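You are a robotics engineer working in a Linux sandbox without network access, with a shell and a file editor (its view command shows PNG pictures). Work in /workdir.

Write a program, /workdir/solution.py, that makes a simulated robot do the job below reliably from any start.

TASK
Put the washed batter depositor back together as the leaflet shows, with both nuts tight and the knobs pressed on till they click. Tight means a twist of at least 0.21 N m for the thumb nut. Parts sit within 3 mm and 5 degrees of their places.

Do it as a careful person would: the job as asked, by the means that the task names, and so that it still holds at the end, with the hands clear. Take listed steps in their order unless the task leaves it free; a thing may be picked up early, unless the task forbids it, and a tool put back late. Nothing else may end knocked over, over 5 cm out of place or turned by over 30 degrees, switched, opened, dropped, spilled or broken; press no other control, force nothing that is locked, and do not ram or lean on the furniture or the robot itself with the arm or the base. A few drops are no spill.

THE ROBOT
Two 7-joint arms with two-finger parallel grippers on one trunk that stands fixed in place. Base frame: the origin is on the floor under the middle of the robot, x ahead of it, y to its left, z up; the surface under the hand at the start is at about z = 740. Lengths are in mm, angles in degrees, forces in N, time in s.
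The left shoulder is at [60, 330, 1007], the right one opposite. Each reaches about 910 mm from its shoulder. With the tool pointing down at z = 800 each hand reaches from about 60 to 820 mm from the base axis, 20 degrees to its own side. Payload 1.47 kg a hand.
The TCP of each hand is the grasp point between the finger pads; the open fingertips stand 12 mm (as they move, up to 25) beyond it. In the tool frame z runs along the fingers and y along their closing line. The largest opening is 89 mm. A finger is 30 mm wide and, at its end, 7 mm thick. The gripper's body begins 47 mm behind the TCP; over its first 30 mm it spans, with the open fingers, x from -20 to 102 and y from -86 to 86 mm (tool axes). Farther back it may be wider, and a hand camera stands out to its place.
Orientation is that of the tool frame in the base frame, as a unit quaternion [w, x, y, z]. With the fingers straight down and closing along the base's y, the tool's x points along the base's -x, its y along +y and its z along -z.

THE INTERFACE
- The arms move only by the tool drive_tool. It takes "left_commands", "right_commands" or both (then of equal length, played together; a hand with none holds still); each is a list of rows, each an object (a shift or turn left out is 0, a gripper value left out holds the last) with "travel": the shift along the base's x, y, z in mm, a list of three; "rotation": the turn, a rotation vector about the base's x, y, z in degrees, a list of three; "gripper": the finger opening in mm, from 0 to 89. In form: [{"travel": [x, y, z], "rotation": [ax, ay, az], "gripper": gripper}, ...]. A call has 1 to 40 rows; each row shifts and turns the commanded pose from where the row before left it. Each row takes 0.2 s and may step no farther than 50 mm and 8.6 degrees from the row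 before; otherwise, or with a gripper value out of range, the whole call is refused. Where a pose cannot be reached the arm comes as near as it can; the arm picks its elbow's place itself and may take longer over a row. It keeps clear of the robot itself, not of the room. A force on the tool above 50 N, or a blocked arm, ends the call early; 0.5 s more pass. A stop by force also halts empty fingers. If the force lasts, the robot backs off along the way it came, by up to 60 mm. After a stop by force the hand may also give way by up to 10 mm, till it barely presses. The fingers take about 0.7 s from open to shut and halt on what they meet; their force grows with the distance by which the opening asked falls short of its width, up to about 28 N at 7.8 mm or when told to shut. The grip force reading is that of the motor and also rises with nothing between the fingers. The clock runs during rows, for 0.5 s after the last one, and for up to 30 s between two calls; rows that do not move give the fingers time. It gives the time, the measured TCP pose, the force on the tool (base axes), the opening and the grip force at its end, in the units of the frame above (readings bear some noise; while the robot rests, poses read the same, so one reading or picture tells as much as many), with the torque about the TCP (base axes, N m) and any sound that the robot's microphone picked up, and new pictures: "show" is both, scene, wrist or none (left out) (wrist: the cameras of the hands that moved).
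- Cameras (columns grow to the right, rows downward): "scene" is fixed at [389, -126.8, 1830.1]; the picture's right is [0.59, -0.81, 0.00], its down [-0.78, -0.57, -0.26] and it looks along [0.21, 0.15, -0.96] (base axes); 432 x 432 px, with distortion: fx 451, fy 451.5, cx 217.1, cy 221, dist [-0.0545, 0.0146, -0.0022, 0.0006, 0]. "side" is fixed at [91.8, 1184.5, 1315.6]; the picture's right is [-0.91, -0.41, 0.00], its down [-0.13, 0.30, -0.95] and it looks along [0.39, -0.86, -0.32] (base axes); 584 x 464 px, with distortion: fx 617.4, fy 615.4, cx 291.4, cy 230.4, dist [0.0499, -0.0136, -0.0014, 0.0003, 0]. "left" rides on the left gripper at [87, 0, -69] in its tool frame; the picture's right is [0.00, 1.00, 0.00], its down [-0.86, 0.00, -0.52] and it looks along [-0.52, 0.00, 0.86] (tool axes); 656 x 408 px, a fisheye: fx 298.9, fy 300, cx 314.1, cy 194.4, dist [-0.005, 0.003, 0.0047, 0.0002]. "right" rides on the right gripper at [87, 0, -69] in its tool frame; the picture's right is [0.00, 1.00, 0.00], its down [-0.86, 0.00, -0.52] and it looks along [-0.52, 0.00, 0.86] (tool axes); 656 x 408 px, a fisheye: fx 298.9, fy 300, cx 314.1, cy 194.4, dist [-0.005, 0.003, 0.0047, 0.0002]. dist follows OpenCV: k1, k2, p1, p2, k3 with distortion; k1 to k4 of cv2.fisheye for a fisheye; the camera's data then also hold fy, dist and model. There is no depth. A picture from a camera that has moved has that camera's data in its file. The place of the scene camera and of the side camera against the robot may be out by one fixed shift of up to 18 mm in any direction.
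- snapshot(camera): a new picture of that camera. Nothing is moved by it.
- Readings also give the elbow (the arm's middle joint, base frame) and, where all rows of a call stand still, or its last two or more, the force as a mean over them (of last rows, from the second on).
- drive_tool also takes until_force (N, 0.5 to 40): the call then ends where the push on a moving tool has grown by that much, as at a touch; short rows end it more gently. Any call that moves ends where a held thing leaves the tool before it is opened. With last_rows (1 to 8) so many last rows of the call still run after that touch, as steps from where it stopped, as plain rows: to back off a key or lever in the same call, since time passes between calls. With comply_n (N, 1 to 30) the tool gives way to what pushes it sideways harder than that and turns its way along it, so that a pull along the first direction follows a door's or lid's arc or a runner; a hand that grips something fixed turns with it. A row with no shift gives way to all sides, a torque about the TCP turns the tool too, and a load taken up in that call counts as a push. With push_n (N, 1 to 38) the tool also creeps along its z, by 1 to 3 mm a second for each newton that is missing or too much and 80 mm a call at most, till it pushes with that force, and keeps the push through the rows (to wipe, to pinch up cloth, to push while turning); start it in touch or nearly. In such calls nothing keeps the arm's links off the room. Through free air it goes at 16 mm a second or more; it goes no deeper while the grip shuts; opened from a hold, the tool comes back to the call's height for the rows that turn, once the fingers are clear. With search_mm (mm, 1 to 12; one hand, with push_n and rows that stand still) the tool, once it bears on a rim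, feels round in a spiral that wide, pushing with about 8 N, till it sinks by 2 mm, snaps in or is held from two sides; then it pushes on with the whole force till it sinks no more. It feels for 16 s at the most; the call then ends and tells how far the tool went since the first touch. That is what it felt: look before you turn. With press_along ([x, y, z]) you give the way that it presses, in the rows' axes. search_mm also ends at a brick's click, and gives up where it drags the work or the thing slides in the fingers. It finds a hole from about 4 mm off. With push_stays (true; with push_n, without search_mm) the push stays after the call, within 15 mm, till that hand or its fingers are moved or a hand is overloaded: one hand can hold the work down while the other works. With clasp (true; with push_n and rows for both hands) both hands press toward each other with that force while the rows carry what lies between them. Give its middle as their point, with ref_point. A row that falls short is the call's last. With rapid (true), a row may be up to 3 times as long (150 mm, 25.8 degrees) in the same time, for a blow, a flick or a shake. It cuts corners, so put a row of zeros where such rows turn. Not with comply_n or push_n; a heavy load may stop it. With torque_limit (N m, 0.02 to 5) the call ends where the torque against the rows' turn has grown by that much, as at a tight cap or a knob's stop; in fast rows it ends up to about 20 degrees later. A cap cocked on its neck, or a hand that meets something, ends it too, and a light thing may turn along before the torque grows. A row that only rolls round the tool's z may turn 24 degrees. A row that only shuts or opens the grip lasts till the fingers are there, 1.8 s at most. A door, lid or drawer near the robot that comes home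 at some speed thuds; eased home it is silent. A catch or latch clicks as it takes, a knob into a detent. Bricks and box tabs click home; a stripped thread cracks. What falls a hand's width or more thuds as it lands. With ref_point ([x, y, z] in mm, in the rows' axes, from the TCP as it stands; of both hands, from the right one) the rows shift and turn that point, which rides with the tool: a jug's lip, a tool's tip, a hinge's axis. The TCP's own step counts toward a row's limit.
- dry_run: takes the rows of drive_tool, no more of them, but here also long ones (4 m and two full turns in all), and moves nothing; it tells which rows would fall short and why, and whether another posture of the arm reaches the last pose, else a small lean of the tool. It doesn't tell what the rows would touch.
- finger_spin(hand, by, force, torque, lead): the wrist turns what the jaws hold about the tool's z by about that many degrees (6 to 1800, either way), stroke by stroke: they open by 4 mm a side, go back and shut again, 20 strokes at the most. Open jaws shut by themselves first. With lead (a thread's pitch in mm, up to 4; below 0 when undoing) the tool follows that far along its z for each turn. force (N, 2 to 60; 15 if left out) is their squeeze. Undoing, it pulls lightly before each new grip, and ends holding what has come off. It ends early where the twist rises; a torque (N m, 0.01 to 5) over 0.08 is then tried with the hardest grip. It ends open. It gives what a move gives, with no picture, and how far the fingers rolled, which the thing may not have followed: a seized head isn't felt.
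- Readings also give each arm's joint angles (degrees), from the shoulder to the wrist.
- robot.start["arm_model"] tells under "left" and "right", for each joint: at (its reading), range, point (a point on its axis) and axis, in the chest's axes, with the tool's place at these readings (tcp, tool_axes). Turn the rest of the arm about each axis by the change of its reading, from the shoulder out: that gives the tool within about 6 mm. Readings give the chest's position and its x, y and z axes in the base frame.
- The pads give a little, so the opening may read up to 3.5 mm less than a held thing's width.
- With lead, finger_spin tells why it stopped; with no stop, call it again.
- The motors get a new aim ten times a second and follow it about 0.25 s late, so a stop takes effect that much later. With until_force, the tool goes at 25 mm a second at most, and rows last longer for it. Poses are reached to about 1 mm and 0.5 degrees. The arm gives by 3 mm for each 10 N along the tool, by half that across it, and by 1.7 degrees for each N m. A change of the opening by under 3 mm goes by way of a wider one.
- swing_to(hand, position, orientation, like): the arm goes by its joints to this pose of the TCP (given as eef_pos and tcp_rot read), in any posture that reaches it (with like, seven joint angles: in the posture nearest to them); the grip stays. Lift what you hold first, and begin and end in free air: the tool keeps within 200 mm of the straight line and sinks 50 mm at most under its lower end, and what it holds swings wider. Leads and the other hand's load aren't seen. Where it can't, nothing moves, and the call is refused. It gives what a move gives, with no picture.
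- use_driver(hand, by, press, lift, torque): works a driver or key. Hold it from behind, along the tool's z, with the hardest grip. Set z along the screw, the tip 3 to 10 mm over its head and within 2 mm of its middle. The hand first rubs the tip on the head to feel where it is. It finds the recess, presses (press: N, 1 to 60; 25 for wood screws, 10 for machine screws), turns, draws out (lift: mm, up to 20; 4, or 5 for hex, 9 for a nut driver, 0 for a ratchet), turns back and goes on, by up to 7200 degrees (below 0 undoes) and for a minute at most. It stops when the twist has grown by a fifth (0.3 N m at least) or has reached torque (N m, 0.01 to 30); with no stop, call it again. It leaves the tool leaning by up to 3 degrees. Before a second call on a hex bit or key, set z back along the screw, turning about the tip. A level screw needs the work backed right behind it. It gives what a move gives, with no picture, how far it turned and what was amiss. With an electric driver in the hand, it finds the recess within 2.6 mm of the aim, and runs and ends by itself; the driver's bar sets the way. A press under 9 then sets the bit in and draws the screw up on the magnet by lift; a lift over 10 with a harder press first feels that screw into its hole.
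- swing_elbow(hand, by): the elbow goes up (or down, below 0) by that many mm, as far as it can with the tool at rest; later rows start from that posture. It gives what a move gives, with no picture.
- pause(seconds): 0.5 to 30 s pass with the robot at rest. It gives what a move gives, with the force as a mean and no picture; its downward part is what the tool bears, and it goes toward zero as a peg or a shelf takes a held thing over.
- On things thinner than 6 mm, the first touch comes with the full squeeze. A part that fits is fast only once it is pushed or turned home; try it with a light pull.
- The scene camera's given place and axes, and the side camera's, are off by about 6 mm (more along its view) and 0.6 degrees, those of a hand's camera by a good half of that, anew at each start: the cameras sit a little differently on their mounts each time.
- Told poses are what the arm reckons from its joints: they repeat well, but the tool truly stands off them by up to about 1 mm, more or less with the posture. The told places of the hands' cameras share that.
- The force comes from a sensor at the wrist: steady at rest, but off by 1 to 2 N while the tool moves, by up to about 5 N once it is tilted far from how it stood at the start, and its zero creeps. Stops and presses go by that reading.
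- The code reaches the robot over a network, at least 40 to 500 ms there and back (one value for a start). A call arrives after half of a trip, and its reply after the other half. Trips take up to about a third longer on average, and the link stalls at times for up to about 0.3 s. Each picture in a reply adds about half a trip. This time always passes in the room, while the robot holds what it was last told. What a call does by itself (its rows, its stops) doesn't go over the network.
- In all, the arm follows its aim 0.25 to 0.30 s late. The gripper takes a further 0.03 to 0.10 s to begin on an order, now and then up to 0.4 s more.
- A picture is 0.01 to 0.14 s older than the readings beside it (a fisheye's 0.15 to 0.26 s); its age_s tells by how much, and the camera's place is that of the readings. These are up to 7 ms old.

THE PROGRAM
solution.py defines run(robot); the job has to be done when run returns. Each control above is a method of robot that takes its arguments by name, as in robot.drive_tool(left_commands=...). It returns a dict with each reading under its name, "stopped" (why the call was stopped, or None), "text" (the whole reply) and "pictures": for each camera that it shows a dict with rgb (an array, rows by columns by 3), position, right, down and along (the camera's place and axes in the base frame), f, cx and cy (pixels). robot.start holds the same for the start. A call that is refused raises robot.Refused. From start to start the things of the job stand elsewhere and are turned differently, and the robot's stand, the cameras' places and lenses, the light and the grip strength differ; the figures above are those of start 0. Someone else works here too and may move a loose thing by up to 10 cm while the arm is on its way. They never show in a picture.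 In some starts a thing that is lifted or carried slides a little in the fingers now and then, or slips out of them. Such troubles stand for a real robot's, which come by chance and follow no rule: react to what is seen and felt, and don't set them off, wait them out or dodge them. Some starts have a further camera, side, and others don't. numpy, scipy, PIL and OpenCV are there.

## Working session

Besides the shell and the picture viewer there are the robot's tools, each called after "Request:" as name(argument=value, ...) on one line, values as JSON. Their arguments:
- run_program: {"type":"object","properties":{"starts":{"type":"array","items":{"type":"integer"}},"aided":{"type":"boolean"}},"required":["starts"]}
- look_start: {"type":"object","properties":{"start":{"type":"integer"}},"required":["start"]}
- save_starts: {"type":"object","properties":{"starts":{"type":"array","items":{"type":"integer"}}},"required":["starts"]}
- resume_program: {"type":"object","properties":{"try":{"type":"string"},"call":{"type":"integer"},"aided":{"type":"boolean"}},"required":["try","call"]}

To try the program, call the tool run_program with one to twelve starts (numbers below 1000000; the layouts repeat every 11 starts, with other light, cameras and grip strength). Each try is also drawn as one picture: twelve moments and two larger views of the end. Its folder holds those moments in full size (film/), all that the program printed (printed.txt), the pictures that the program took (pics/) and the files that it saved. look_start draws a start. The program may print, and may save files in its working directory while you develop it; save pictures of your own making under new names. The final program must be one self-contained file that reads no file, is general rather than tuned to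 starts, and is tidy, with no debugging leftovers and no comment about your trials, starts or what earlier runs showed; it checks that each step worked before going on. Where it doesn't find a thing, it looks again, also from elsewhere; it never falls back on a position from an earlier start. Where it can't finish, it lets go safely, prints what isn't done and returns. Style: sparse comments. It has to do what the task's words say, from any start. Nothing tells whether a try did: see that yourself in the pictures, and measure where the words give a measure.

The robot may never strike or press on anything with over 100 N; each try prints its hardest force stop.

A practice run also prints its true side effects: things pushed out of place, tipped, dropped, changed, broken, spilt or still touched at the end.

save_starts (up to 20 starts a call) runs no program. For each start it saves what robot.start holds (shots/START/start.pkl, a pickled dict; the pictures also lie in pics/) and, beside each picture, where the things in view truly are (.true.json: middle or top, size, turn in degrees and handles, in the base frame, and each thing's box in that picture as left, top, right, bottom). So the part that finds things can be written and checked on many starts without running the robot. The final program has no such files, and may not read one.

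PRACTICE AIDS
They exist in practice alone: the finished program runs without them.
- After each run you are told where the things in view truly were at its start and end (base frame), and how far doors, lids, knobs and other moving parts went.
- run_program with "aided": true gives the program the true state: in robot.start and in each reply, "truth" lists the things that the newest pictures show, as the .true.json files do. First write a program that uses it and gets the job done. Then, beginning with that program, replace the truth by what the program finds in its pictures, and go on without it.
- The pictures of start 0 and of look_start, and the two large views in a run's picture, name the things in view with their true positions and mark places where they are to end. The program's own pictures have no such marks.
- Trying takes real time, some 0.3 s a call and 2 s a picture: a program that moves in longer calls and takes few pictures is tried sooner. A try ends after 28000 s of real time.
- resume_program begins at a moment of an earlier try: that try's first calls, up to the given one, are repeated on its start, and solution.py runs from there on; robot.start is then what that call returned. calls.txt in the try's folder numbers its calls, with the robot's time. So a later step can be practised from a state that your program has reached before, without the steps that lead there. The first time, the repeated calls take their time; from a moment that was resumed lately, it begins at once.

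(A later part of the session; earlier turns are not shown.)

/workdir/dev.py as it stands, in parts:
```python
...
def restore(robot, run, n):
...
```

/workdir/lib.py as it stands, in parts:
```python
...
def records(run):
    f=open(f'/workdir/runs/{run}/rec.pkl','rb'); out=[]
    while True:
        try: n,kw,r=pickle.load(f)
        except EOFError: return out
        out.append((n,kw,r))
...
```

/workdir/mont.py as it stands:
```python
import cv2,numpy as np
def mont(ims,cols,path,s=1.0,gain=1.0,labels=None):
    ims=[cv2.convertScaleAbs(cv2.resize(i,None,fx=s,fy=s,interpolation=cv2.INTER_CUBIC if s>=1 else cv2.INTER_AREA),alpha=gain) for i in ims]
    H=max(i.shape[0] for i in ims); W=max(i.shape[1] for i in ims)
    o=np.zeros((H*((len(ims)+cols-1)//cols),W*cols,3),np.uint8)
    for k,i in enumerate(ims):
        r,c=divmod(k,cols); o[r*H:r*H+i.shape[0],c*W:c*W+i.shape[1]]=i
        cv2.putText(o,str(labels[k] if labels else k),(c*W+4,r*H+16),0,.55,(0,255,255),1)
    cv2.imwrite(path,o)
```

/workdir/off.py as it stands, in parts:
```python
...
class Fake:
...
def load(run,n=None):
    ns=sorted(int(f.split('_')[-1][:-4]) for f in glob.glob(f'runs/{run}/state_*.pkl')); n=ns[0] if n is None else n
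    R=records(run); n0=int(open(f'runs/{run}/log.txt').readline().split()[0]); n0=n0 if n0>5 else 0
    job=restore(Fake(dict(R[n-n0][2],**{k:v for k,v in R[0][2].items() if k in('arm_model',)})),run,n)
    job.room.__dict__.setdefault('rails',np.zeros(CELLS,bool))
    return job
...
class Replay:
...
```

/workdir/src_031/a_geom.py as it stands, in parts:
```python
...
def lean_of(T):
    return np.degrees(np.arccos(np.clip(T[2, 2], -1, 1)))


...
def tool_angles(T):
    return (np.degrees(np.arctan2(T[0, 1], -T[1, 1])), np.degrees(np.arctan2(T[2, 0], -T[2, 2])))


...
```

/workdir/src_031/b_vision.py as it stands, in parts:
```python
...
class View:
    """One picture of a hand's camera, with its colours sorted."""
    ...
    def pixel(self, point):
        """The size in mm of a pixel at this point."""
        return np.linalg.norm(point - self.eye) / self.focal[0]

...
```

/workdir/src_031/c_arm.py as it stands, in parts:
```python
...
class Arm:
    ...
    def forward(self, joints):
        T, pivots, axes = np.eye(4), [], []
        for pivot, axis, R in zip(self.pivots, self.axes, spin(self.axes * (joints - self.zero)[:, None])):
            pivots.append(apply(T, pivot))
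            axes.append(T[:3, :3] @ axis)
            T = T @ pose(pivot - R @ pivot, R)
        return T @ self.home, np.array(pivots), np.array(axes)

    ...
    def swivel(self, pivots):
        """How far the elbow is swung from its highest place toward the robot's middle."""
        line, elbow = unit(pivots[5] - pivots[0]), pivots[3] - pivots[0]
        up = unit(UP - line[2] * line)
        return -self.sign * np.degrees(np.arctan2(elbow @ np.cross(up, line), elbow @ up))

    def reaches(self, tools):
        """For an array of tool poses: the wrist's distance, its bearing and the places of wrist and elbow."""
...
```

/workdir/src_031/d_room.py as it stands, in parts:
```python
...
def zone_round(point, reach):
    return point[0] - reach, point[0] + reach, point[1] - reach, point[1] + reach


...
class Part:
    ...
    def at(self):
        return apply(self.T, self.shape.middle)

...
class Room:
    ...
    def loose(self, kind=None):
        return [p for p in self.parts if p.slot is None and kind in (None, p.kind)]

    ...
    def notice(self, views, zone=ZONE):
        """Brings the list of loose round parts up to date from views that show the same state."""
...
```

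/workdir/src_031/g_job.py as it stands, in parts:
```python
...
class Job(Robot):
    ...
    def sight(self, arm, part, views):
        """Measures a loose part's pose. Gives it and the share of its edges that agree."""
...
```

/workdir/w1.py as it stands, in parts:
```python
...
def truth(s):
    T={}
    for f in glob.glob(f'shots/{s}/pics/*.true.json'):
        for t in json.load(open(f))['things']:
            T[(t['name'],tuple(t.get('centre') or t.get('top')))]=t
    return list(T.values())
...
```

```bash
cd /workdir && ./C 032_start130 450 460 | cut -c1-620; python3 - <<'E'
from off import *
R=records('032_start130')
for n in (453,457):
    print(n,R[n][0],{k:v for k,v in R[n][1].items() if 'commands' not in k}); print('\n'.join(l for l in R[n][2]['text'].split('\n') if not l.startswith(('right','chest'))))
E
./C 032_start122 370 400 | cut -c1-260
```

```text
450     drive l 1 {'push_n': 1, 'press_along': [0, 0, -1]} [678.0, 192.3, 909.8] F [2.5, 1.0, -0.9] w 27.2 26.8 E 329  
451     finge l 0 {'by': 1800, 'lead': 1.25, 'torque': 0.07} [677.9, 191.6, 905.9] F [-0.6, -0.7, -0.4] w 41.6 0.0 E 346  ['fingers rolled: 1000.0', 'strokes: 7']
452     finge l 0 {'by': 1800, 'lead': 1.25, 'torque': 0.07} [678.6, 192.3, 903.2] F [-0.6, -1.1, -0.8] w 41.6 0.0 E 342  ['fingers rolled: 890.0', 'strokes: 6']
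453     finge l 0 {'by': 1800, 'lead': 1.25, 'torque': 0.07} [678.1, 191.9, 903.0] F [-0.7, -0.9, -0.4] w 41.6 0.1 E 296 the twist at the wrist rose to the torque asked for ['fingers rolled: 86.0', 'strokes: 3', 'stopped: the twist at the wrist rose to the torque asked for']
454     drive l 1  [678.1, 191.9, 903.0] F [-0.6, -1.2, -0.5] w 41.6 0.0 E 296  
455     drive l 5  [676.8, 190.9, 902.8] F [-0.8, -0.9, -0.9] w 41.6 0.1 E 289  
456     drive l 1  [677.2, 191.7, 902.3] F [-0.3, 1.4, -1.1] w 28.0 27.9 E 289  
457     drive l 40 {'torque_limit': 0.3} [677.5, 192.0, 902.3] F [-1.4, 2.1, 0.3] w 27.2 28.3 E 299 stopped in row 18 (left hand): the torque grew by the amount asked; the commanded pose is now the measured one ['stopped in row 18 (left hand): the torque grew by the amount asked; the commanded pose is now the measured one']
457   twisted 0.3 -29.9 [ 0.04 -0.03  0.  ] stopped in row 18 (left hand): the torque grew by the amount asked; the commanded pose is now the measured one
458     drive l 1  [677.4, 191.8, 902.3] F [-0.6, -0.9, -0.8] w 34.4 0.1 E 299  
459     drive l 4  [677.1, 192.4, 946.6] F [-0.4, -1.2, -1.5] w 34.4 0.1 E 299  
460     drive l 2 {'show': 'wrist'} [677.3, 192.3, 947.0] F [-0.6, -1.3, -1.2] w 34.4 0.1 E 299  
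460   in slot nut [-0.04  0.18 -0.39] 0.85 1.0
460 CHECKPOINT nut 1 1076.8
460 plan nut [540.08  25.21 749.36] 0 right 1.74 [45.  0.] 39 -122.0 [127.42   0.  ] 0 
453 finger_spin {'hand': 'left', 'by': 1800, 'lead': 1.25, 'torque': 0.07}
clock: 1062.8
left_eef_pos: [678.1, 191.9, 903.0]
left_tcp_rot: [0.003, 0.964, -0.267, 0.005]
left_wrist_force: [-0.7, -0.9, -0.4]
left_mean force: [-0.66, -1.01, -0.43]
left_torque: [0.14, -0.1, 0.01]
left_width: 41.6
left_grasp_force: 0.1
left_joint angles: [7.8, 34.9, 6.5, 79.2, -3.6, 65.4, -16.4]
left_elbow: [268.1, 296.1, 1217.2]
fingers rolled: 86.0
strokes: 3
stopped: the twist at the wrist rose to the torque asked for
457 drive_tool {'torque_limit': 0.3}
clock: 1072.8
left_eef_pos: [677.5, 192.0, 902.3]
left_tcp_rot: [-0.001, 0.921, -0.389, -0.001]
left_wrist_force: [-1.4, 2.1, 0.3]
left_torque: [0.04, -0.03, 0.0]
left_width: 27.2
left_grasp_force: 28.3
left_joint angles: [6.3, 35.6, 8.9, 78.3, -5.8, 66.6, -29.9]
left_elbow: [271.1, 299.1, 1215.0]
left joints allow a turn about the tool's z of: [160.0, -220.0]
stopped in row 18 (left hand): the torque grew by the amount asked; the commanded pose is now the measured one
370     drive l 2  [563.1, 407.3, 779.7] F [0.1, -0.3, 0.2] w 56.8 0.1 E 331  
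371     drive l 1  [563.1, 407.2, 779.8] F [0.2, -0.2, 0.4] w 44.9 28.0 E 331  
371   grip barrel 44.9 28.0 [0.42 0.35 0.4 ]
372     drive l 2 {'show': 'wrist'} [563.1, 407.3, 779.8] F [0.3, -0.3, 0.4] w 44.9 28.0 E 331  
372   in hand [ 0.12 -0.18  2.14] 3.42 0.46
373     drive l 4 {'until_force': 15} [562.8, 407.1, 809.5] F [0.5, -0.3, 0.1] w 44.9 28.1 E 332  
374     drive l 11  [562.5, 407.0, 1013.6] F [0.2, -0.4, 0.1] w 44.9 27.5 E 332  
375     drive l 24  [435.5, 82.1, 935.8] F [0.4, 0.0, 0.1] w 44.9 27.8 E 114  
376     drive l 7  [437.0, 82.6, 822.2] F [0.4, 0.0, -0.2] w 44.9 28.3 E 67  
377     drive l 2 {'show': 'wrist'} [436.9, 82.4, 822.1] F [0.3, 0.0, 0.0] w 44.9 28.1 E 67  
377   in hand [ 2.17 -0.29 -0.99] 1.66 0.46
378     drive l 6 {'until_force': 4} [437.0, 82.0, 797.5] F [0.3, 0.1, 0.0] w 44.9 28.0 E 61  
379     drive l 17 {'until_force': 3} [435.0, 83.3, 796.9] F [0.2, -0.3, 0.0] w 44.9 27.7 E 45 stopped in row 1 (left hand): the arm was blocked; the commanded pose is now the measured one ['the left forearm leant on something, up to 31 N', 'stops so far: 1', 
380     drive l 1  [435.2, 83.2, 796.8] F [0.5, 0.1, 0.1] w 52.0 0.1 E 45  ['the left forearm leant on something, up to 7 N', 'stops so far: 1']
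381     drive l 4  [435.4, 83.4, 841.4] F [0.4, 0.1, 0.4] w 52.0 0.0 E 58  ['stops so far: 1']
382     drive l 2 {'show': 'wrist'} [435.4, 83.4, 841.4] F [0.5, 0.2, 0.3] w 52.0 0.1 E 58  ['stops so far: 1']
382 CHECKPOINT barrel 1 728.3
382 plan barrel [453.68  94.61 787.36] 0 left 2.7 [37.5 36. ] 49 62.0 [-105.12   36.  ] 0 
383     drive l 3  [435.4, 83.4, 851.5] F [0.4, 0.2, 0.2] w 52.0 0.1 E 61  ['stops so far: 1']
384     drive l 8  [450.9, 92.7, 852.5] F [0.4, -0.1, 0.3] w 52.0 0.1 E 155  ['stops so far: 1']
385     drive l 1  [451.0, 92.7, 852.6] F [0.4, -0.1, 0.3] w 48.8 0.0 E 155  ['stops so far: 1']
386     drive l 4  [451.4, 92.7, 915.1] F [0.2, -0.1, 0.2] w 48.8 0.1 E 180  ['stops so far: 1']
387     drive l 2 {'show': 'wrist'} [451.4, 92.7, 914.8] F [0.4, 0.0, 0.2] w 48.8 0.0 E 180  ['stops so far: 1']
387   sight 1 [453.71  94.8  740.58] 1.0 free [453.1   94.29 742.  ] 1.11 1.0
387 plan barrel [453.71  94.8  788.08] 0 left 6.4 [37.5 36. ] 49 62.0 [-105.12   36.  ] 0 
388     drive l 4  [450.7, 93.1, 843.2] F [0.1, -0.2, 0.4] w 48.8 0.1 E 151  ['stops so far: 1']
389     drive l 2 {'show': 'wrist'} [450.8, 93.1, 843.4] F [0.2, -0.1, 0.4] w 48.8 0.0 E 152  ['stops so far: 1']
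389   sight 2 [453.82  94.65 740.58] 0.96 free [454.08  94.34 741.94] 0.55 1.0
390     drive l 2  [452.1, 92.8, 843.6] F [0.1, -0.2, 0.2] w 48.8 0.1 E 152  ['stops so far: 1']
391     drive l 4 {'until_force': 5} [451.1, 93.2, 824.3] F [0.3, -0.2, 0.4] w 48.8 0.1 E 146  ['stops so far: 1']
392     drive l 2  [451.7, 92.0, 821.3] F [0.3, -0.1, 0.3] w 48.8 0.1 E 144  ['stops so far: 1']
393     drive l 2  [451.8, 93.5, 820.2] F [0.3, -0.2, 0.2] w 48.8 0.1 E 142  ['stops so far: 1']
394     drive l 1  [451.9, 93.4, 820.3] F [0.5, -0.1, 0.4] w 37.6 27.4 E 142  ['stops so far: 1']
394   grip barrel 37.6 27.4 [ 0.46  0.58 -0.29]
395     drive l 2 {'show': 'wrist'} [451.9, 93.4, 820.3] F [0.5, -0.1, 0.3] w 37.6 27.7 E 142  ['stops so far: 1']
395   in hand [-1.   -0.06  1.77] 0.09 0.91
396     drive l 4 {'until_force': 15} [451.8, 93.5, 850.4] F [0.5, 0.0, 0.1] w 37.6 27.1 E 154  ['stops so far: 1']
397     drive l 11  [539.6, 180.0, 839.1] F [0.3, 0.1, 0.0] w 37.6 28.1 E 390  ['stops so far: 1']
398     drive l 2  [548.4, 180.6, 875.9] F [0.3, 0.1, -0.2] w 37.6 26.9 E 452  ['stops so far: 1']
399     swing l 0  [548.7, 180.4, 875.7] F [0.2, 0.0, 0.0] w 37.6 27.0 E 398  ['stops so far: 1']
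400     drive l 2  [577.8, 180.8, 912.1] F [0.1, 0.0, 0.0] w 37.6 27.4 E 425  ['stops so far: 1']
```

```bash
cd /workdir && cat off.py | head -60; ./B 032_start122 334 372 220; python3 - <<'E'
from off import *
R=records('032_start122')
job=restore(Replay('032_start122',382),'032_start122',382)
arm=job.arms[1]
np.set_printoptions(precision=0,suppress=True,linewidth=200)
for n in (376,378,379,380):
    r=R[n][2]; j=np.array(r['left_joint angles']); T,p,a=arm.forward(j)
    print(n,j,np.array(tool_angles(T)),T[:3,3]); print(p[3:].tolist().__repr__()[:0],p[3],p[4],p[5],p[6]); print([np.round(x) for x in arm.reaches(T)])
print(R[379][2]['text'][-600:])
E
grep -l leant runs/0[2-3]*/log.txt
```

```text
from u1 import *
import types,json
from w1 import truth
G=globals()
exec(open('dev.py').read().split('def restore')[1].split('def run(')[0].join(['def restore','']),G); _pk=pickle
NAMES={'nozzle':'nozzle','seal ring':'ring','barrel':'barrel','piston':'piston','knob':'knob','clamp plate':'plate','push bar':'bar'}
class Fake:
    class Refused(Exception): pass
    def __init__(s,start): s.start=start
def load(run,n=None):
    ns=sorted(int(f.split('_')[-1][:-4]) for f in glob.glob(f'runs/{run}/state_*.pkl')); n=ns[0] if n is None else n
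    R=records(run); n0=int(open(f'runs/{run}/log.txt').readline().split()[0]); n0=n0 if n0>5 else 0
    job=restore(Fake(dict(R[n-n0][2],**{k:v for k,v in R[0][2].items() if k in('arm_model',)})),run,n)
    job.room.__dict__.setdefault('rails',np.zeros(CELLS,bool))
    return job
def compare(job,s):
    left=list(job.room.loose()); out=[]
    for t in truth(s):
        k=NAMES[t['name']]; c=np.array(t['centre'])
        m=[p for p in left if p.kind==k and np.linalg.norm((p.at-c)[:2])<14]
        if not m: out.append(f'MISSING {k} {c} tilt {t["tilt"]}'); continue
        left.remove(m[0]); e=np.linalg.norm((m[0].at-c)[:2])
        if e>3.5 or abs(lean_of(m[0].T)-t['tilt'])>8 or m[0].score<1.3: out.append(f'{k} e={e:.1f} lean {lean_of(m[0].T):.0f}/{t["tilt"]} s={m[0].score:.2f}')
    out+=[f'+{p.kind} {p.at.round()[:2]} {lean_of(p.T):.0f} {p.score:.2f}' for p in left]
    return '; '.join(out)
class Replay:
    class Refused(Exception): pass
    def __init__(s,run,n):
        s.R=records(run); s.n=n; s.start=dict(s.R[n][2],arm_model=s.R[0][2]['arm_model'])
    def __getattr__(s,name):
        def call(**kw):
            s.n+=1; nm,k,r=s.R[s.n]
            if nm!=name or ('show' in kw)!=('show' in k): raise SystemExit(f'diverged at {s.n}')
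            if isinstance(r,str): raise s.Refused(r)
            return decoded(r)
        return call
def before(run,call): return max(n for n in (int(f.split('_')[-1][:-4]) for f in glob.glob(f'runs/{run}/state_*.pkl')) if n<call)
def replay(run,call):
    n=before(run,call); return restore(Replay(run,n),run,n)
334 TROUBLE it slipped from the fingers
338 CHECKPOINT barrel 2 649.5
338 plan barrel [446.63 294.86 787.36] 0 left 0.8 [-90. 0.] 49 0.0 [-120.12 0. ] 0 
342 sight 1 [448.17 294.14 740.58] 0.73 free [448.81 288.93 740.79] 6.13 0.94
342 plan barrel [448.17 294.14 788.08] 0 left 4.75 [-90. 0.] 49 0.0 [-120.12 0. ] 0 
344 sight 2 [448.2 293.77 740.58] 0.72 free [448.11 294.57 740.47] 1.01 0.75
348 grip barrel 37.6 22.9 [-0.3 -0.07 -0.25]
349 in hand [ 0.6 0.02 -0.01] 0.31 0.83
353 in hand [ 0.11 0.02 -0.07] 0.08 0.87
356 lowered [ 0.44 -0.22 1.03] [0.7 0. 0.7]
359 in slot barrel [-0.38 -0.55 -0.33] 0.66 0.95
359 CHECKPOINT barrel 1 686.8
359 plan barrel [562.73 407.31 762.99] 85 left 10.82 [-95.49 -12. ] 57 None [37.5 73.15] 0 [437.72 80.58]
364 sight 1 [567.67 457.07 762.22] 0.6 free [568.14 458.23 761.31] 90.97 0.63
364 plan barrel [563.01 409.82 763.71] 88 left 14.88 [-95.63 -12. ] 57 None [30. 76.2] 0 [436.4 82.15]
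366 sight 2 [567.26 457.28 763.01] 0.52 free [567.3 457.96 762.25] 89.28 0.51
371 grip barrel 44.9 28.0 [0.42 0.35 0.4 ]
372 in hand [ 0.12 -0.18 2.14] 3.42 0.46
376 [ 75.  57.  -8. 111. 105. -72. -14.] [30. 76.] [437.  83. 822.]
 [ 138.   68. 1125.] [223. -61. 810.] [223. -61. 810.] [311.  11. 858.]
[np.float64(347.0), np.float64(-65.0), array([198.,  29., 904.]), array([ 143.,  150., 1229.])]
378 [ 75.  61.  -8. 109. 105. -72. -12.] [30. 76.] [437.  82. 798.]
 [ 141.   61. 1104.] [222. -60. 785.] [222. -60. 785.] [311.  10. 834.]
[np.float64(355.0), np.float64(-65.0), array([199.,  28., 883.]), array([ 150.,  135., 1214.])]
379 [ 89.  64. -23. 108. 117. -60. -18.] [29. 76.] [435.  83. 797.]
 [  84.   45. 1090.] [223. -64. 786.] [223. -64. 786.] [308.  11. 833.]
[np.float64(353.0), np.float64(-66.0), array([197.,  30., 883.]), array([ 149.,  135., 1214.])]
380 [ 89.  65. -23. 108. 117. -60. -18.] [29. 76.] [436.  83. 797.]
 [  84.   45. 1089.] [223. -64. 786.] [223. -64. 786.] [309.  11. 833.]
[np.float64(353.0), np.float64(-65.0), array([198.,  30., 883.]), array([ 149.,  135., 1214.])]
_pos: [479.9, -276.0, 1059.5]
right_tcp_rot: [0.0, 1.0, 0.0, 0.002]
right_wrist_force: [0.7, 0.7, -0.2]
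right_torque: [-0.13, 0.12, 0.0]
right_width: 29.9
right_grasp_force: 0.1
right_joint angles: [-10.0, -11.5, 15.6, 113.5, 3.2, 77.4, 4.6]
right_elbow: [53.9, -315.1, 1304.1]
left joints allow a turn about the tool's z of: [160.0, -240.0]
the left forearm leant on something, up to 31 N
chest position: [-0.1, -0.0, 1006.9]
chest axes: [[1.0, 0.0, 0.0], [0.0, 1.0, 0.0], [0.0, 0.0, 1.0]]
stops so far: 1
stopped in row 1 (left hand): the arm was blocked; the commanded pose is now the measured one
runs/020_start27/log.txt
runs/023_start56/log.txt
runs/023_start60/log.txt
runs/032_start122/log.txt
```

```bash
cd /workdir && python3 - <<'E'
from off import *
R=records('032_start122')
job=restore(Replay('032_start122',382),'032_start122',382)
arm=job.arms[1]
np.set_printoptions(precision=0,suppress=True,linewidth=200)
print(arm.limits.T)
for n in list(range(360,365))+list(range(373,377))+list(range(383,387))+list(range(396,404)):
    r=R[n][2]; j=np.array(r['left_joint angles']); T,p,a=arm.forward(j)
    print(n,R[n][0][:5],j,np.array(tool_angles(T)),T[:3,3],'W',p[5],'model',arm.reaches(T)[2],'sw',round(arm.swivel(p)))
E
cat > w36.py <<'E'
# lowest wrist over all recorded runs, and flipped wrists
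from off import *
np.set_printoptions(precision=0,suppress=True,linewidth=200)
for run in sys.argv[1:]:
    try: R=records(run)
    except Exception: continue
    job=Job(Fake(R[0][2])); low=(9999,); fl=[]
    for n,(nm,kw,r) in enumerate(R):
        if isinstance(r,dict):
            for arm in job.arms:
                j=np.array(r[arm.side+'_joint angles'])
                if j[5]<25 or r[arm.side+'_eef_pos'][2]<900 and abs(r[arm.side+'_tcp_rot'][0])+abs(r[arm.side+'_tcp_rot'][3])>0.3:
                    T,p,a=arm.forward(j); low=min(low,(round(p[5][2]),n,round(j[5])))
                    if j[5]<5: fl.append(n)
    print(run,low,(fl[0],fl[-1],len(fl)) if fl else '')
E
python3 w36.py $(cd runs; ls -d 024* 026* 027* 032*) | grep -v "(9999,) $" | awk '{printf "%s; ",$0}'
```

```text
[[-175. -116. -175.   -3. -175.  -95. -175.]
 [ 175.  118.  175.  181.  175.  178.  175.]]
360 drive [ 16.  39.   6.  68.  -4.  74. -99.] [-120.   -0.] [675. 117. 932.] W [ 604.  144. 1178.] model [ 603.  142. 1179.] sw -4
361 drive [  2.   8.  -6. 115. -13.  56. -93.] [-96. -12.] [562. 404. 932.] W [ 480.  358. 1173.] model [ 481.  346. 1170.] sw 1
362 drive [  2.   8.  -6. 115. -13.  56. -93.] [-96. -12.] [562. 404. 932.] W [ 480.  358. 1173.] model [ 481.  346. 1170.] sw 1
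363 drive [  2.  12.  -6. 119. -14.  48. -91.] [-96. -12.] [562. 405. 874.] W [ 481.  361. 1115.] model [ 481.  348. 1113.] sw 1
364 drive [  2.  12.  -6. 119. -14.  48. -91.] [-96. -12.] [562. 405. 875.] W [ 481.  361. 1116.] model [ 481.  348. 1113.] sw 1
373 drive [  2.  19.  -7. 122. -17.  38. -86.] [-95. -13.] [563. 407. 809.] W [ 481.  363. 1051.] model [ 481.  347. 1047.] sw 2
374 drive [  2.   4.  -5. 106. -14.  69. -94.] [-95. -13.] [ 562.  407. 1014.] W [ 480.  353. 1253.] model [ 481.  340. 1250.] sw 0
375 drive [ 76.  39. -10. 116. 107. -76. -27.] [30. 76.] [435.  82. 936.] W [231. -77. 929.] model [190.  27. 999.] sw 6
376 drive [ 75.  57.  -8. 111. 105. -72. -14.] [30. 76.] [437.  83. 822.] W [223. -61. 810.] model [198.  29. 904.] sw 7
383 drive [ 91.  56. -26. 112. 116. -61. -23.] [29. 76.] [435.  83. 851.] W [226. -68. 842.] model [194.  32. 929.] sw 23
384 drive [ 62.  33. -11. 104. 140. -52. -61.] [38. 36.] [452.  93. 853.] W [ 353.  -66. 1031.] model [ 285.   61. 1048.] sw 6
385 drive [ 62.  33. -11. 104. 140. -52. -61.] [38. 36.] [452.  93. 853.] W [ 353.  -66. 1031.] model [ 285.   61. 1048.] sw 6
386 drive [ 59.  27.  -8. 101. 142. -59. -68.] [38. 36.] [452.  93. 915.] W [ 362.  -65. 1099.] model [ 283.   57. 1107.] sw 4
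396 drive [ 63.  33. -11. 104. 140. -51. -61.] [37. 36.] [452.  93. 851.] W [ 352.  -66. 1028.] model [ 285.   62. 1045.] sw 6
397 drive [-43.  19.  47. 144. -48. -10.  11.] [-36.  36.] [539. 180. 839.] W [383. 314. 995.] model [ 357.  267. 1000.] sw -14
398 drive [-68.  28.  73. 141. -51.   3.   7.] [-40.  37.] [548. 180. 876.] W [ 396.  323. 1028.] model [ 370.  277. 1036.] sw -27
399 swing [-64.  18.  79. 144.  20.  -0. -50.] [-40.  37.] [549. 180. 876.] W [ 370.  258. 1045.] model [ 371.  277. 1037.] sw -18
400 drive [-67.  23.  80. 133.  12.  17. -60.] [-56.  36.] [577. 180. 912.] W [ 423.  289. 1088.] model [ 424.  299. 1082.] sw -24
401 swing [-35.   7.  47. 130.  48.  26. -86.] [-56.  36.] [578. 180. 913.] W [ 430.  262. 1108.] model [ 424.  300. 1083.] sw -6
402 drive [-22.  46.  40.  67.   9.  79. -98.] [-105.   36.] [677. 184. 965.] W [ 640.  336. 1170.] model [ 640.  341. 1167.] sw -28
403 swing [   2.   40.   -2.   65.   36.   86. -111.] [-105.   36.] [677. 184. 966.] W [ 640.  322. 1181.] model [ 640.  341. 1168.] sw 1
024_start66 (915, 668, 85) ; 024_start67 (945, 298, -6) (295, 894, 11); 024_start68 (966, 405, 79) ; 024_start69 (952, 435, 63) ; 024_start70 (959, 504, 29) (363, 363, 1); 024_start71 (978, 369, 9) (239, 245, 3); 024_start72 (982, 413, 18) (419, 863, 3); 024_start73 (901, 171, 16) ; 024_start74 (979, 390, 12) ; 024_start78 (944, 872, 71) (100, 264, 4); 026_start90 (967, 605, 8) ; 026_start91 (1000, 95, 22) (597, 597, 1); 026_start92 (959, 434, 30) ; 026_start93 (981, 332, 11) ; 026_start94 (1004, 310, 32) (428, 432, 3); 026_start95 (979, 354, 12) ; 026_start96 (974, 627, 52) ; 026_start97 (967, 375, -57) (370, 383, 14); 026_start98 (970, 562, 46) ; 026_start99 (995, 399, 20) ; 027_start100 (945, 272, -6) (89, 643, 19); 027_start101 (972, 544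, 12) ; 027_start102 (978, 584, 47) ; 027_start103 (960, 382, 30) ; 027_start104 (968, 574, -3) (370, 579, 16); 027_start105 (1098, 330, 54) ; 027_start106 (979, 324, 12) ; 027_start111 (951, 256, -5) (93, 576, 40); 027_start113 (1002, 90, 24) ; 027_start115 (946, 539, -35) (322, 547, 30); 032_start119 (966, 365, -57) (360, 373, 14); 032_start122 (785, 378, -72) (90, 667, 39); 032_start126 (964, 134, 30) (569, 578, 9); 032_start127 (999, 242, 25) ; 032_start128 (980, 332, 12) ; 032_start129 (980, 429, 12) (244, 245, 2); 032_start130 (966, 419, -58) (410, 426, 17); 032_start131 (970, 538, 47) ; 032_start132 (995, 369, 20) ; 032_start133 (951, 641, 32) (88, 616, 14); 
```

```bash
cd /workdir && ./C 032_start130 128 160 | cut -c1-200; python3 - <<'E'
from off import *
R=records('032_start130')
for n in (147,148,149,150,151):
    r=R[n][2]; print(n,r['left_joint angles'],r['right_joint angles'],[l for l in r['text'].split('\n') if not l.startswith(('left_','right_','chest','clock'))])
E
```

```text
128     drive l 17  [676.9, 130.9, 924.0] F [0.1, -0.4, -0.5] w 45.6 23.0 E 217  
129     drive l 4  [677.1, 130.8, 875.4] F [-0.3, -0.5, -0.6] w 45.6 22.5 E 211  
130     drive l 2 {'show': 'wrist'} [677.1, 130.9, 875.4] F [-0.2, -0.8, -0.6] w 45.6 22.6 E 211  
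130   in hand [ 0.15  0.02 -0.13] 0.51 0.79
131     drive l 3  [676.8, 130.4, 861.6] F [0.0, -0.3, -0.5] w 45.6 22.7 E 210  
132     drive l 2  [677.5, 130.0, 861.5] F [-0.1, -0.6, -0.3] w 45.6 23.2 E 210  
133     drive l 2  [676.7, 130.4, 861.7] F [-0.3, -0.6, -0.3] w 45.6 23.0 E 211  
134     drive l 2  [676.9, 130.6, 861.6] F [-0.2, -0.8, -0.4] w 45.6 23.1 E 209  
135     drive l 2  [676.9, 129.6, 861.1] F [0.0, -0.8, -0.8] w 45.6 22.4 E 210  
136     drive l 2  [677.6, 130.6, 861.0] F [-0.1, -0.6, -0.5] w 45.6 22.5 E 211  
137     drive l 2  [676.3, 130.1, 862.1] F [-0.3, -0.2, -0.4] w 45.6 22.6 E 210  
138     drive l 2  [677.6, 130.5, 862.0] F [0.0, -0.8, -0.4] w 45.6 22.4 E 211  
139     drive l 26 {'until_force': 6.0} [677.5, 130.5, 830.2] F [-0.4, -0.7, 0.3] w 45.6 23.1 E 204 stopped in row 25 (left hand): TOUCH 
139   lowered [0.51 0.19 0.66] [-0.4 -0.7  0.3]
140     drive l 1  [677.4, 130.5, 830.1] F [-0.2, -0.8, 0.3] w 52.8 0.1 E 204  
141     drive l 4  [677.1, 130.8, 874.5] F [-0.1, -0.5, -0.5] w 52.8 0.0 E 211  
142     drive l 2 {'show': 'wrist'} [677.0, 130.6, 874.3] F [-0.2, -0.4, -0.3] w 52.8 0.1 E 211  
142   in slot nozzle [ 0.06 -0.1  -0.48] 0.96 0.98
142 CHECKPOINT nozzle 1 324.0
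142 plan nozzle [524.85  82.25 756.9 ] 72 left 3.51 [-59.98 -30.  ] 57 -62.0 [-105.08   41.73] 0 
143     drive l 3  [677.4, 130.6, 868.6] F [-0.2, -0.4, -0.1] w 52.8 0.1 E 211  
144     drive l 10  [539.5, 55.3, 869.7] F [-0.3, -0.7, 0.3] w 52.8 0.0 E 130  
145     drive l 1  [539.9, 55.1, 869.3] F [0.1, -0.6, 0.0] w 56.8 0.1 E 131  
146     drive l 2 {'show': 'wrist'} [539.9, 55.1, 869.4] F [0.0, -0.4, -0.1] w 56.8 0.0 E 131  
146   sight 1 [508.37  86.95 747.89] 0.53 free [508.27  86.91 747.28] 63.89 0.5
146 plan nozzle [524.01  74.73 757.38] 64 left 33.14 [-38.01  24.  ] 57 None [-135.   24.] 64.43 [385.43  65.43]
147     drive l 10  [529.3, 71.0, 869.0] F [-0.3, -0.9, -0.2] w 56.8 0.1 E 243  
148     swing l 0  [529.0, 70.5, 868.7] F [0.1, -0.9, 0.3] w 56.8 0.0 E 269  
149     drive l 3  [529.3, 70.7, 872.4] F [-0.1, -0.9, -0.4] w 56.8 0.0 E 271  
150     drive l 4  [528.4, 71.5, 824.6] F [-0.4, -0.9, -0.3] w 56.8 0.1 E 251  
151     drive l 2 {'show': 'wrist'} [528.5, 71.5, 824.9] F [-0.2, -0.8, -0.2] w 56.8 0.0 E 251  
151   sight 2 [510.34  92.82 747.66] 0.33 free [513.66  98.58 750.48] 68.99 0.59
151 TROUBLE the arm fell short
152     pause r 0 {'seconds': 2} [479.2, -330.2, 1059.9] F [0.1, -0.4, -0.2] w 30.0 0.1 E -347  
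153     drive l 1  [528.5, 71.5, 824.8] F [-0.5, -0.6, -0.1] w 64.8 0.0 E 251  
154     drive l 6 {'until_force': 15} [529.1, 71.0, 900.4] F [-0.3, -0.7, -0.1] w 64.8 0.0 E 285  
155     drive l 2 {'show': 'wrist'} [529.0, 71.1, 900.0] F [-0.1, -0.4, -0.4] w 64.8 0.1 E 285  
155 CHECKPOINT nozzle 1 350.8
155 CHECKPOINT nozzle 1 350.8
155 plan nozzle [524.75  81.3  758.37] 69 left 7.3 [-57.32 -24.  ] 57 -62.0 [-105.08   44.99] 0 
156     drive l 3  [529.4, 71.6, 870.6] F [-0.3, -0.8, 0.1] w 64.8 0.1 E 270  
157     drive l 9  [541.4, 54.9, 871.5] F [0.0, -0.8, 0.2] w 64.8 0.1 E 169  
158     drive l 1  [541.3, 54.9, 871.3] F [0.1, -1.0, 0.3] w 56.8 0.1 E 170  
159     drive l 2 {'show': 'wrist'} [541.3, 54.9, 871.3] F [0.3, -0.8, -0.1] w 56.8 0.1 E 170  
159   sight 1 [516.06  98.66 748.12] 0.84 free [515.96  98.45 749.74] 66.49 0.81
159 plan nozzle [525.69  81.28 757.58] 65 left 10.59 [-61. -24.] 57 -62.0 [-105.08   40.54] 0 
160     drive l 4  [539.8, 55.9, 824.6] F [-0.3, -0.8, 0.0] w 56.8 0.1 E 165  
147 [72.9, 12.7, -42.8, 131.5, 37.5, 18.3, -38.8] [17.9, -12.1, -15.9, 113.9, -3.5, 77.9, 2.8] ["left joints allow a turn about the tool's z of: [150.0, -230.0]"]
148 [47.5, 9.5, -17.7, 132.8, 22.6, 15.4, -27.7] [17.8, -12.1, -15.9, 113.9, -3.5, 77.9, 2.8] []
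149 [47.5, 9.0, -17.9, 132.6, 22.5, 16.0, -28.1] [17.8, -12.1, -15.9, 113.9, -3.5, 77.9, 2.8] ["left joints allow a turn about the tool's z of: [210.0, -230.0]"]
150 [42.1, 15.6, -10.5, 132.8, 34.0, 9.5, -38.1] [17.8, -12.1, -15.9, 113.9, -3.5, 77.9, 2.8] ["left joints allow a turn about the tool's z of: [210.0, -240.0]"]
151 [42.1, 15.5, -10.6, 132.8, 33.9, 9.5, -38.0] [17.8, -12.1, -15.9, 113.9, -3.5, 77.9, 2.8] ["left joints allow a turn about the tool's z of: [210.0, -240.0]"]
```

```bash
cd /workdir && python3 - <<'E'
import glob,json,numpy as np,cv2
fs=sorted(glob.glob('runs/031_start119/pics/*.json'))
d=json.load(open(fs[50])); print({k:(v if k!='dist' else '') for k,v in d.items()})
out=[]
for f in fs:
    if 'true' in f: continue
    d=json.load(open(f)); n=int(f.split('/')[-1].split('_')[0])
    if 140<n<520: out.append(f"{n}{f.split('_')[-1][0]}:{np.round(d['position']).astype(int).tolist()}".replace(' ',''))
print(*out)
E
```

```text
{'position': [788.7, 152.1, 1078.8], 'right': [-0.2314, -0.9729, -0.0051], 'down': [-0.9729, 0.2314, 0.0009], 'along': [0.0002, 0.0052, -1.0], 'f': 298.9, 'cx': 314.1, 'cy': 194.4, 'fy': 300.0, 'dist': '', 'model': 'fisheye', 'age_s': 0.186}
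141l:[627,5,946] 147l:[587,333,958] 149l:[586,334,886] 153l:[586,334,864] 159l:[645,56,947] 169l:[645,55,945] 173l:[596,-37,886] 178l:[561,50,929] 182l:[561,51,1003] 187l:[598,-28,911] 191l:[619,50,901] 196l:[618,50,977] 200l:[541,70,1078] 202l:[589,154,1078] 209r:[589,-39,1079] 212r:[387,134,1080] 215r:[450,5,1065] 220l:[789,152,1079] 226r:[788,-38,1080] 232l:[588,344,1134] 238r:[588,-228,1080] 240r:[319,181,1079] 247l:[357,-159,1079] 249l:[788,341,1078] 254r:[788,-228,1080] 260l:[589,532,1079] 264l:[457,566,1119] 269r:[588,-418,1080] 276l:[788,533,1078] 281r:[789,-417,1080] 289r:[533,67,981] 293r:[533,67,1011] 298l:[531,62,1079] 301l:[589,149,1078] 307r:[588,-43,1080] 309r:[388,131,1080] 315l:[399,-41,1134] 318l:[789,149,1079] 323r:[789,-42,1080] 329l:[588,338,1134] 334r:[589,-232,1080] 336r:[327,194,1080] 342l:[358,-160,1079] 344l:[790,339,1078] 349r:[788,-232,1081] 354l:[589,528,1080] 360r:[589,-421,1080] 366l:[457,563,1119] 369l:[789,529,1079] 374r:[789,-421,1080] 382r:[528,62,979] 386r:[528,62,1011] 391l:[527,58,1079] 393l:[589,145,1079] 400r:[589,-46,1080] 402r:[399,142,1080] 408l:[400,-45,1134] 412l:[788,145,1079] 417r:[788,-47,1080] 422l:[588,335,1134] 427r:[589,-237,1080] 430r:[326,191,1080] 435l:[359,-165,1078] 437l:[787,335,1079] 442r:[789,-236,1080] 448l:[588,524,1079] 451l:[458,557,1118] 456r:[589,-426,1080] 461l:[789,524,1079] 466r:[789,-426,1080] 473l:[532,-35,925] 477l:[594,-36,853] 483l:[596,-35,805] 490l:[677,3,991] 499l:[676,4,992] 505l:[419,-131,931] 507l:[418,-132,850] 511l:[418,-132,834] 515l:[627,4,933]
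```

```bash
cd /workdir && python3 - <<'E'
import glob,cv2,numpy as np
ims=[]
for n in (173,178,187,191,200,289):
    f=glob.glob(f'runs/031_start119/pics/{n}_*.png')[0]; im=cv2.imread(f)[:,70:590].copy()
    cv2.putText(im,str(n),(5,20),0,0.7,(255,255,255),2); ims.append(im)
cv2.imwrite('v/p119.png',np.vstack([np.hstack(ims[i:i+3]) for i in (0,3)]))
E
```

```text
(no output)
```

View /workdir/v/p119.png

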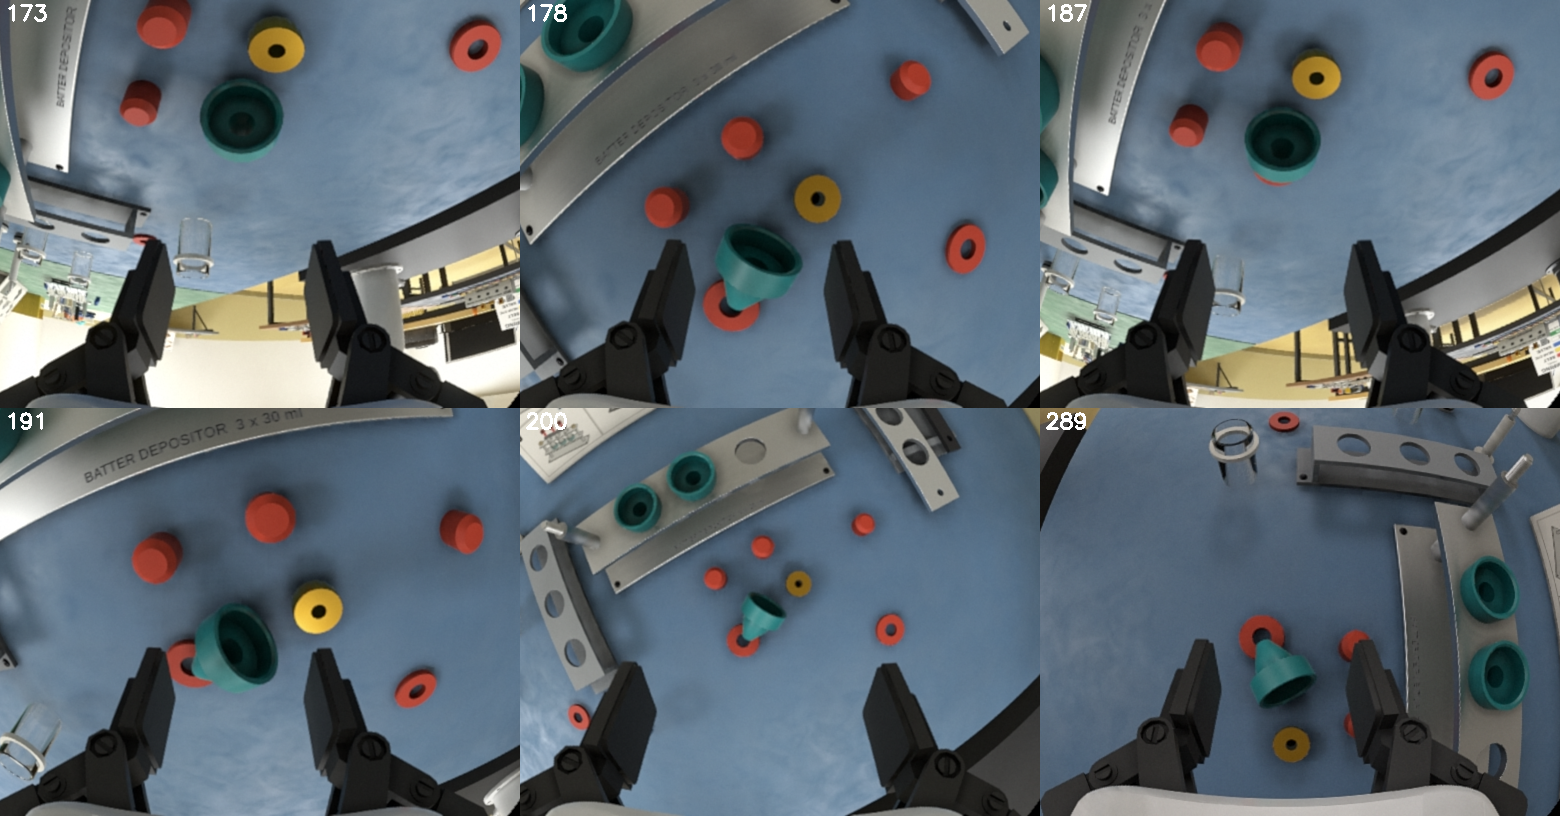

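```bash
cd /workdir && cat u1.py | head -30; cat > w37.py <<'E'
from off import *
import lib
np.set_printoptions(precision=1,suppress=True,linewidth=200)
def pic(run,n):
    f=glob.glob(f'runs/{run}/pics/{n}_*.png')[0]; d=json.load(open(f[:-3]+'json')); d['rgb']=cv2.imread(f)[...,::-1].copy(); return d,f.split('_')[-1][:-4]
def show(p): return f'[{p.at} lean {lean_of(p.T):.0f} brg {np.degrees(np.arctan2(p.T[1,2],p.T[0,2])):.0f} s {p.score:.2f} m{p.misses}]'
if __name__=='__main__':
    run='032_start119'; ns=sorted(int(f.split('_')[-1][:-4]) for f in glob.glob(f'runs/{run}/state_*.pkl')); print(ns[:6])
    job=restore(Replay(run,ns[0]),run,ns[0])
    print([show(p) for p in job.room.loose('nozzle')], [t for t in truth(119) if t['name']=='nozzle'][0])
    for n,w in ((173,57),(178,57),(182,65),(187,57),(191,57),(196,65),(200,89),(202,89),(209,89),(212,89),(215,89),(289,57),(293,65),(298,89),(301,89),(382,57),(473,57),(477,57)):
        d,side=pic('031_start119',n); arm=job.arms[side=='left']; v=View(d,w,arm.fix)
        job.room.notice([v],zone_round((525,83),160))
        for p in job.room.loose('nozzle'):
            if np.linalg.norm(p.at[:2]-(525,83))<40:
                T,m=job.sight(arm,p,[v]); print(n,show(p),'sight',show(Part('nozzle',T,m)))
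E
python3 w37.py 2>&1 | grep -v "^ *sight\|^0 "
```

```text
from lib import *
import gzip
def state(run,n=None):
    fs=sorted(glob.glob(f'/workdir/runs/{run}/state_*.pkl'),key=lambda f:int(f.split('_')[-1][:-4]))
    return pickle.load(gzip.open(fs[0] if n is None else f'/workdir/runs/{run}/state_{n}.pkl'))
def fixes(run):
    a=state(run)[0]; return {d['side']:d['fix'] for d in a},{d['side']:d['frame'] for d in a}
def crop(v,at,r=90,s=3,gain=130,shapes=()):
    im=cv2.resize(bgr(v,gain),None,fx=s,fy=s,interpolation=cv2.INTER_CUBIC)
    for sh,T in shapes: draw(im,v,sh,T,s=s)
    c=np.int32(v.project(np.array(at,float))*s); im=cv2.copyMakeBorder(im,*[r*s]*4,cv2.BORDER_CONSTANT)
    c=np.clip(c,0,[im.shape[1]-2*r*s,im.shape[0]-2*r*s])
    return im[c[1]:c[1]+2*r*s,c[0]:c[0]+2*r*s]
if __name__=='__main__':
    run='009_start2'; fx,F=fixes(run); V={v.call:v for v in views(run,None,fx)}
    print(sorted(V))
    N=SHAPES['nozzle'];R=SHAPES['ring']
    a=pose((662.52,471.45,740.04)); b=pose((781.87,89,740.04)); c=F['left']@pose((0,0,38)); r=pose((578.95,-42.26,740.04)); rs=F['left']@pose((0,0,69))
    ims=[crop(V[k],apply(T,sh.middle),70,3,130,[(sh,T)]) for k,sh,T in((52,N,a),(55,N,a),(80,N,b),(83,N,b),(77,N,c),(147,R,r),(150,R,r),(155,R,r),(170,R,rs))]
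    mont(ims,3,'v/a.png')
[66, 87, 113, 138, 170, 195]
Traceback (most recent call last):
  File "/workdir/w37.py", line 10, in <module>
    print([show(p) for p in job.room.loose('nozzle')], [t for t in truth(119) if t['name']=='nozzle'][0])
                                                       ~~~~~~~~~~~~~~~~~~~~~~~~~~~~~~~~~~~~~~~~~~~~~~^^^
IndexError: list index out of range
```

```bash
cd /workdir && sed -i "s/truth(119)/truth(9)/" w37.py && python3 w37.py 2>&1 | grep -v "^ *sight\|^0 " | cut -c1-400
```

```text
[66, 87, 113, 138, 170, 195]
['[[598.  418.2 762.1] lean 0 brg 0 s 1.65 m0]', '[[537.2 200.  762.1] lean 0 brg 0 s 1.52 m0]', '[[526.2  85.  756.6] lean 71 brg -60 s 1.40 m0]'] {'name': 'nozzle', 'centre': [525.0, 83.0, 760.0], 'size': [46.0, 46.0, 44.0], 'yaw': 42.0, 'tilt': 72, 'foot_top_z': [722.0, 797.0], 'box': [215, 197, 244, 223]}
173 [[526.4  83.9 756.6] lean 63 brg -60 s 1.42 m0] sight [[526.4  83.5 757.9] lean 65 brg -60 s 0.75 m0]
178 [[526.4  83.9 756.6] lean 63 brg -60 s 1.30 m0] sight [[526.2  83.8 757.9] lean 67 brg -59 s 0.56 m0]
182 [[526.4  83.9 756.6] lean 63 brg -60 s 1.30 m0] sight [[526.5  84.4 757.9] lean 68 brg -60 s 0.61 m0]
187 [[526.1  83.7 756.6] lean 62 brg -59 s 1.52 m0] sight [[526.2  83.4 757.9] lean 66 brg -59 s 0.78 m0]
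191 [[526.1  83.7 756.6] lean 62 brg -59 s 1.30 m0] sight [[525.9  83.5 757.9] lean 68 brg -59 s 0.56 m0]
196 [[526.1  83.7 756.6] lean 62 brg -59 s 1.30 m0] sight [[526.5  84.  757.9] lean 67 brg -61 s 0.70 m0]
200 [[525.8  85.4 756.6] lean 72 brg -60 s 1.46 m0] sight [[525.9  85.4 756.6] lean 73 brg -60 s 0.80 m0]
202 [[525.5  84.7 756.6] lean 72 brg -60 s 1.55 m0] sight [[525.5  84.6 756.6] lean 73 brg -60 s 0.95 m0]
209 [[525.5  84.7 756.6] lean 72 brg -60 s 1.30 m0] sight [[525.1  85.7 756.6] lean 73 brg -60 s 0.77 m0]
212 [[528.   82.4 756.6] lean 64 brg -62 s 1.45 m0] sight [[527.3  82.6 758. ] lean 64 brg -62 s 0.84 m0]
215 [[528.   82.4 756.6] lean 64 brg -62 s 1.30 m0] sight [[525.4  83.7 758. ] lean 69 brg -59 s 0.64 m0]
289 [[528.   82.4 756.6] lean 64 brg -62 s 1.30 m0] sight [[525.8  84.  758. ] lean 70 brg -61 s 0.77 m0]
293 [[528.   82.4 756.6] lean 64 brg -62 s 1.30 m0] sight [[526.1  84.  758. ] lean 70 brg -61 s 0.72 m0]
298 [[525.8  85.8 756.6] lean 72 brg -61 s 1.41 m0] sight [[525.9  85.8 756.6] lean 74 brg -61 s 0.88 m0]
301 [[525.6  84.7 756.6] lean 72 brg -60 s 1.47 m0] sight [[525.6  84.7 756.6] lean 73 brg -60 s 0.92 m0]
382 [[525.6  84.7 756.6] lean 72 brg -60 s 1.30 m0] sight [[526.4  84.  756.6] lean 68 brg -61 s 0.61 m0]
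473 [[526.9  84.6 756.6] lean 65 brg -62 s 1.39 m0] sight [[526.7  84.  758.5] lean 69 brg -61 s 0.69 m0]
477 [[526.8  82.7 756.6] lean 61 brg -60 s 1.56 m0] sight [[526.8  82.7 757.4] lean 63 brg -60 s 0.89 m0]
```

```bash
cd /workdir && cat > w38.py <<'E'
from w37 import *
run='032_start119'; job=restore(Replay(run,138),run,138)
calls=sorted(int(f.split('/')[-1].split('_')[0]) for f in glob.glob('runs/031_start119/pics/*.png'))
last=None
for n in [c for c in calls if 196<c<480]:
    d,side=pic('031_start119',n); arm=job.arms[side=='left']; v=View(d,89 if n not in (289,293,382,386,473,477) else 57,arm.fix)
    job.room.notice([v])
    now=' '.join(show(p) for p in job.room.loose('nozzle'))
    if now!=last: print(n,v.eye.round(),round(v.pixel(np.array([525,83,760.])),2),now)
    last=now
E
python3 w38.py 2>&1 | grep -v "^ *sight\|^0 " | cut -c1-300
```

```text
200 [ 542.   66. 1077.] 1.06 [[525.8  85.3 756.6] lean 72 brg -60 s 1.42 m0]
202 [ 591.  151. 1076.] 1.1 [[525.5  84.6 756.6] lean 72 brg -60 s 1.51 m0]
209 [ 589.  -39. 1081.] 1.17 [[525.5  84.6 756.6] lean 72 brg -60 s 1.30 m0]
212 [ 387.  135. 1082.] 1.19 [[528.   82.4 756.6] lean 64 brg -62 s 1.47 m0]
215 [ 450.    6. 1067.] 1.09 [[528.   82.4 756.6] lean 64 brg -62 s 1.30 m0]
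264 [ 460.  565. 1116.] 2.02 [[527.   80.9 756.6] lean 72 brg -61 s 1.32 m0]
269 [ 588. -418. 1082.] 2.0 [[532.4  89.3 756.6] lean 58 brg -88 s 1.39 m0]
289 [533.  67. 983.] 0.75 [[532.4  89.3 756.6] lean 58 brg -88 s 1.30 m0]
298 [ 532.   59. 1077.] 1.06 [[525.8  85.8 756.6] lean 72 brg -61 s 1.39 m0]
301 [ 591.  146. 1076.] 1.1 [[525.7  84.7 756.6] lean 72 brg -60 s 1.46 m0]
307 [ 588.  -42. 1082.] 1.18 [[525.7  84.7 756.6] lean 72 brg -60 s 1.30 m0]
309 [ 388.  131. 1082.] 1.18 [[527.8  82.6 756.6] lean 65 brg -62 s 1.39 m0]
382 [528.  62. 981.] 0.74 [[527.8  82.6 756.6] lean 65 brg -62 s 1.30 m0]
391 [ 528.   55. 1077.] 1.06 [[526.   85.4 756.6] lean 72 brg -60 s 1.42 m0]
393 [ 591.  142. 1077.] 1.1 [[525.3  84.8 756.6] lean 73 brg -60 s 1.45 m0]
400 [ 589.  -46. 1082.] 1.18 [[526.2  84.6 756.6] lean 67 brg -60 s 1.30 m0]
402 [ 398.  142. 1082.] 1.17 [[527.7  82.4 756.6] lean 64 brg -62 s 1.46 m0]
473 [529. -36. 922.] 0.67 [[526.9  84.6 756.6] lean 65 brg -62 s 1.32 m0]
477 [592. -37. 849.] 0.55 [[526.7  82.9 756.6] lean 61 brg -60 s 1.57 m0]
```

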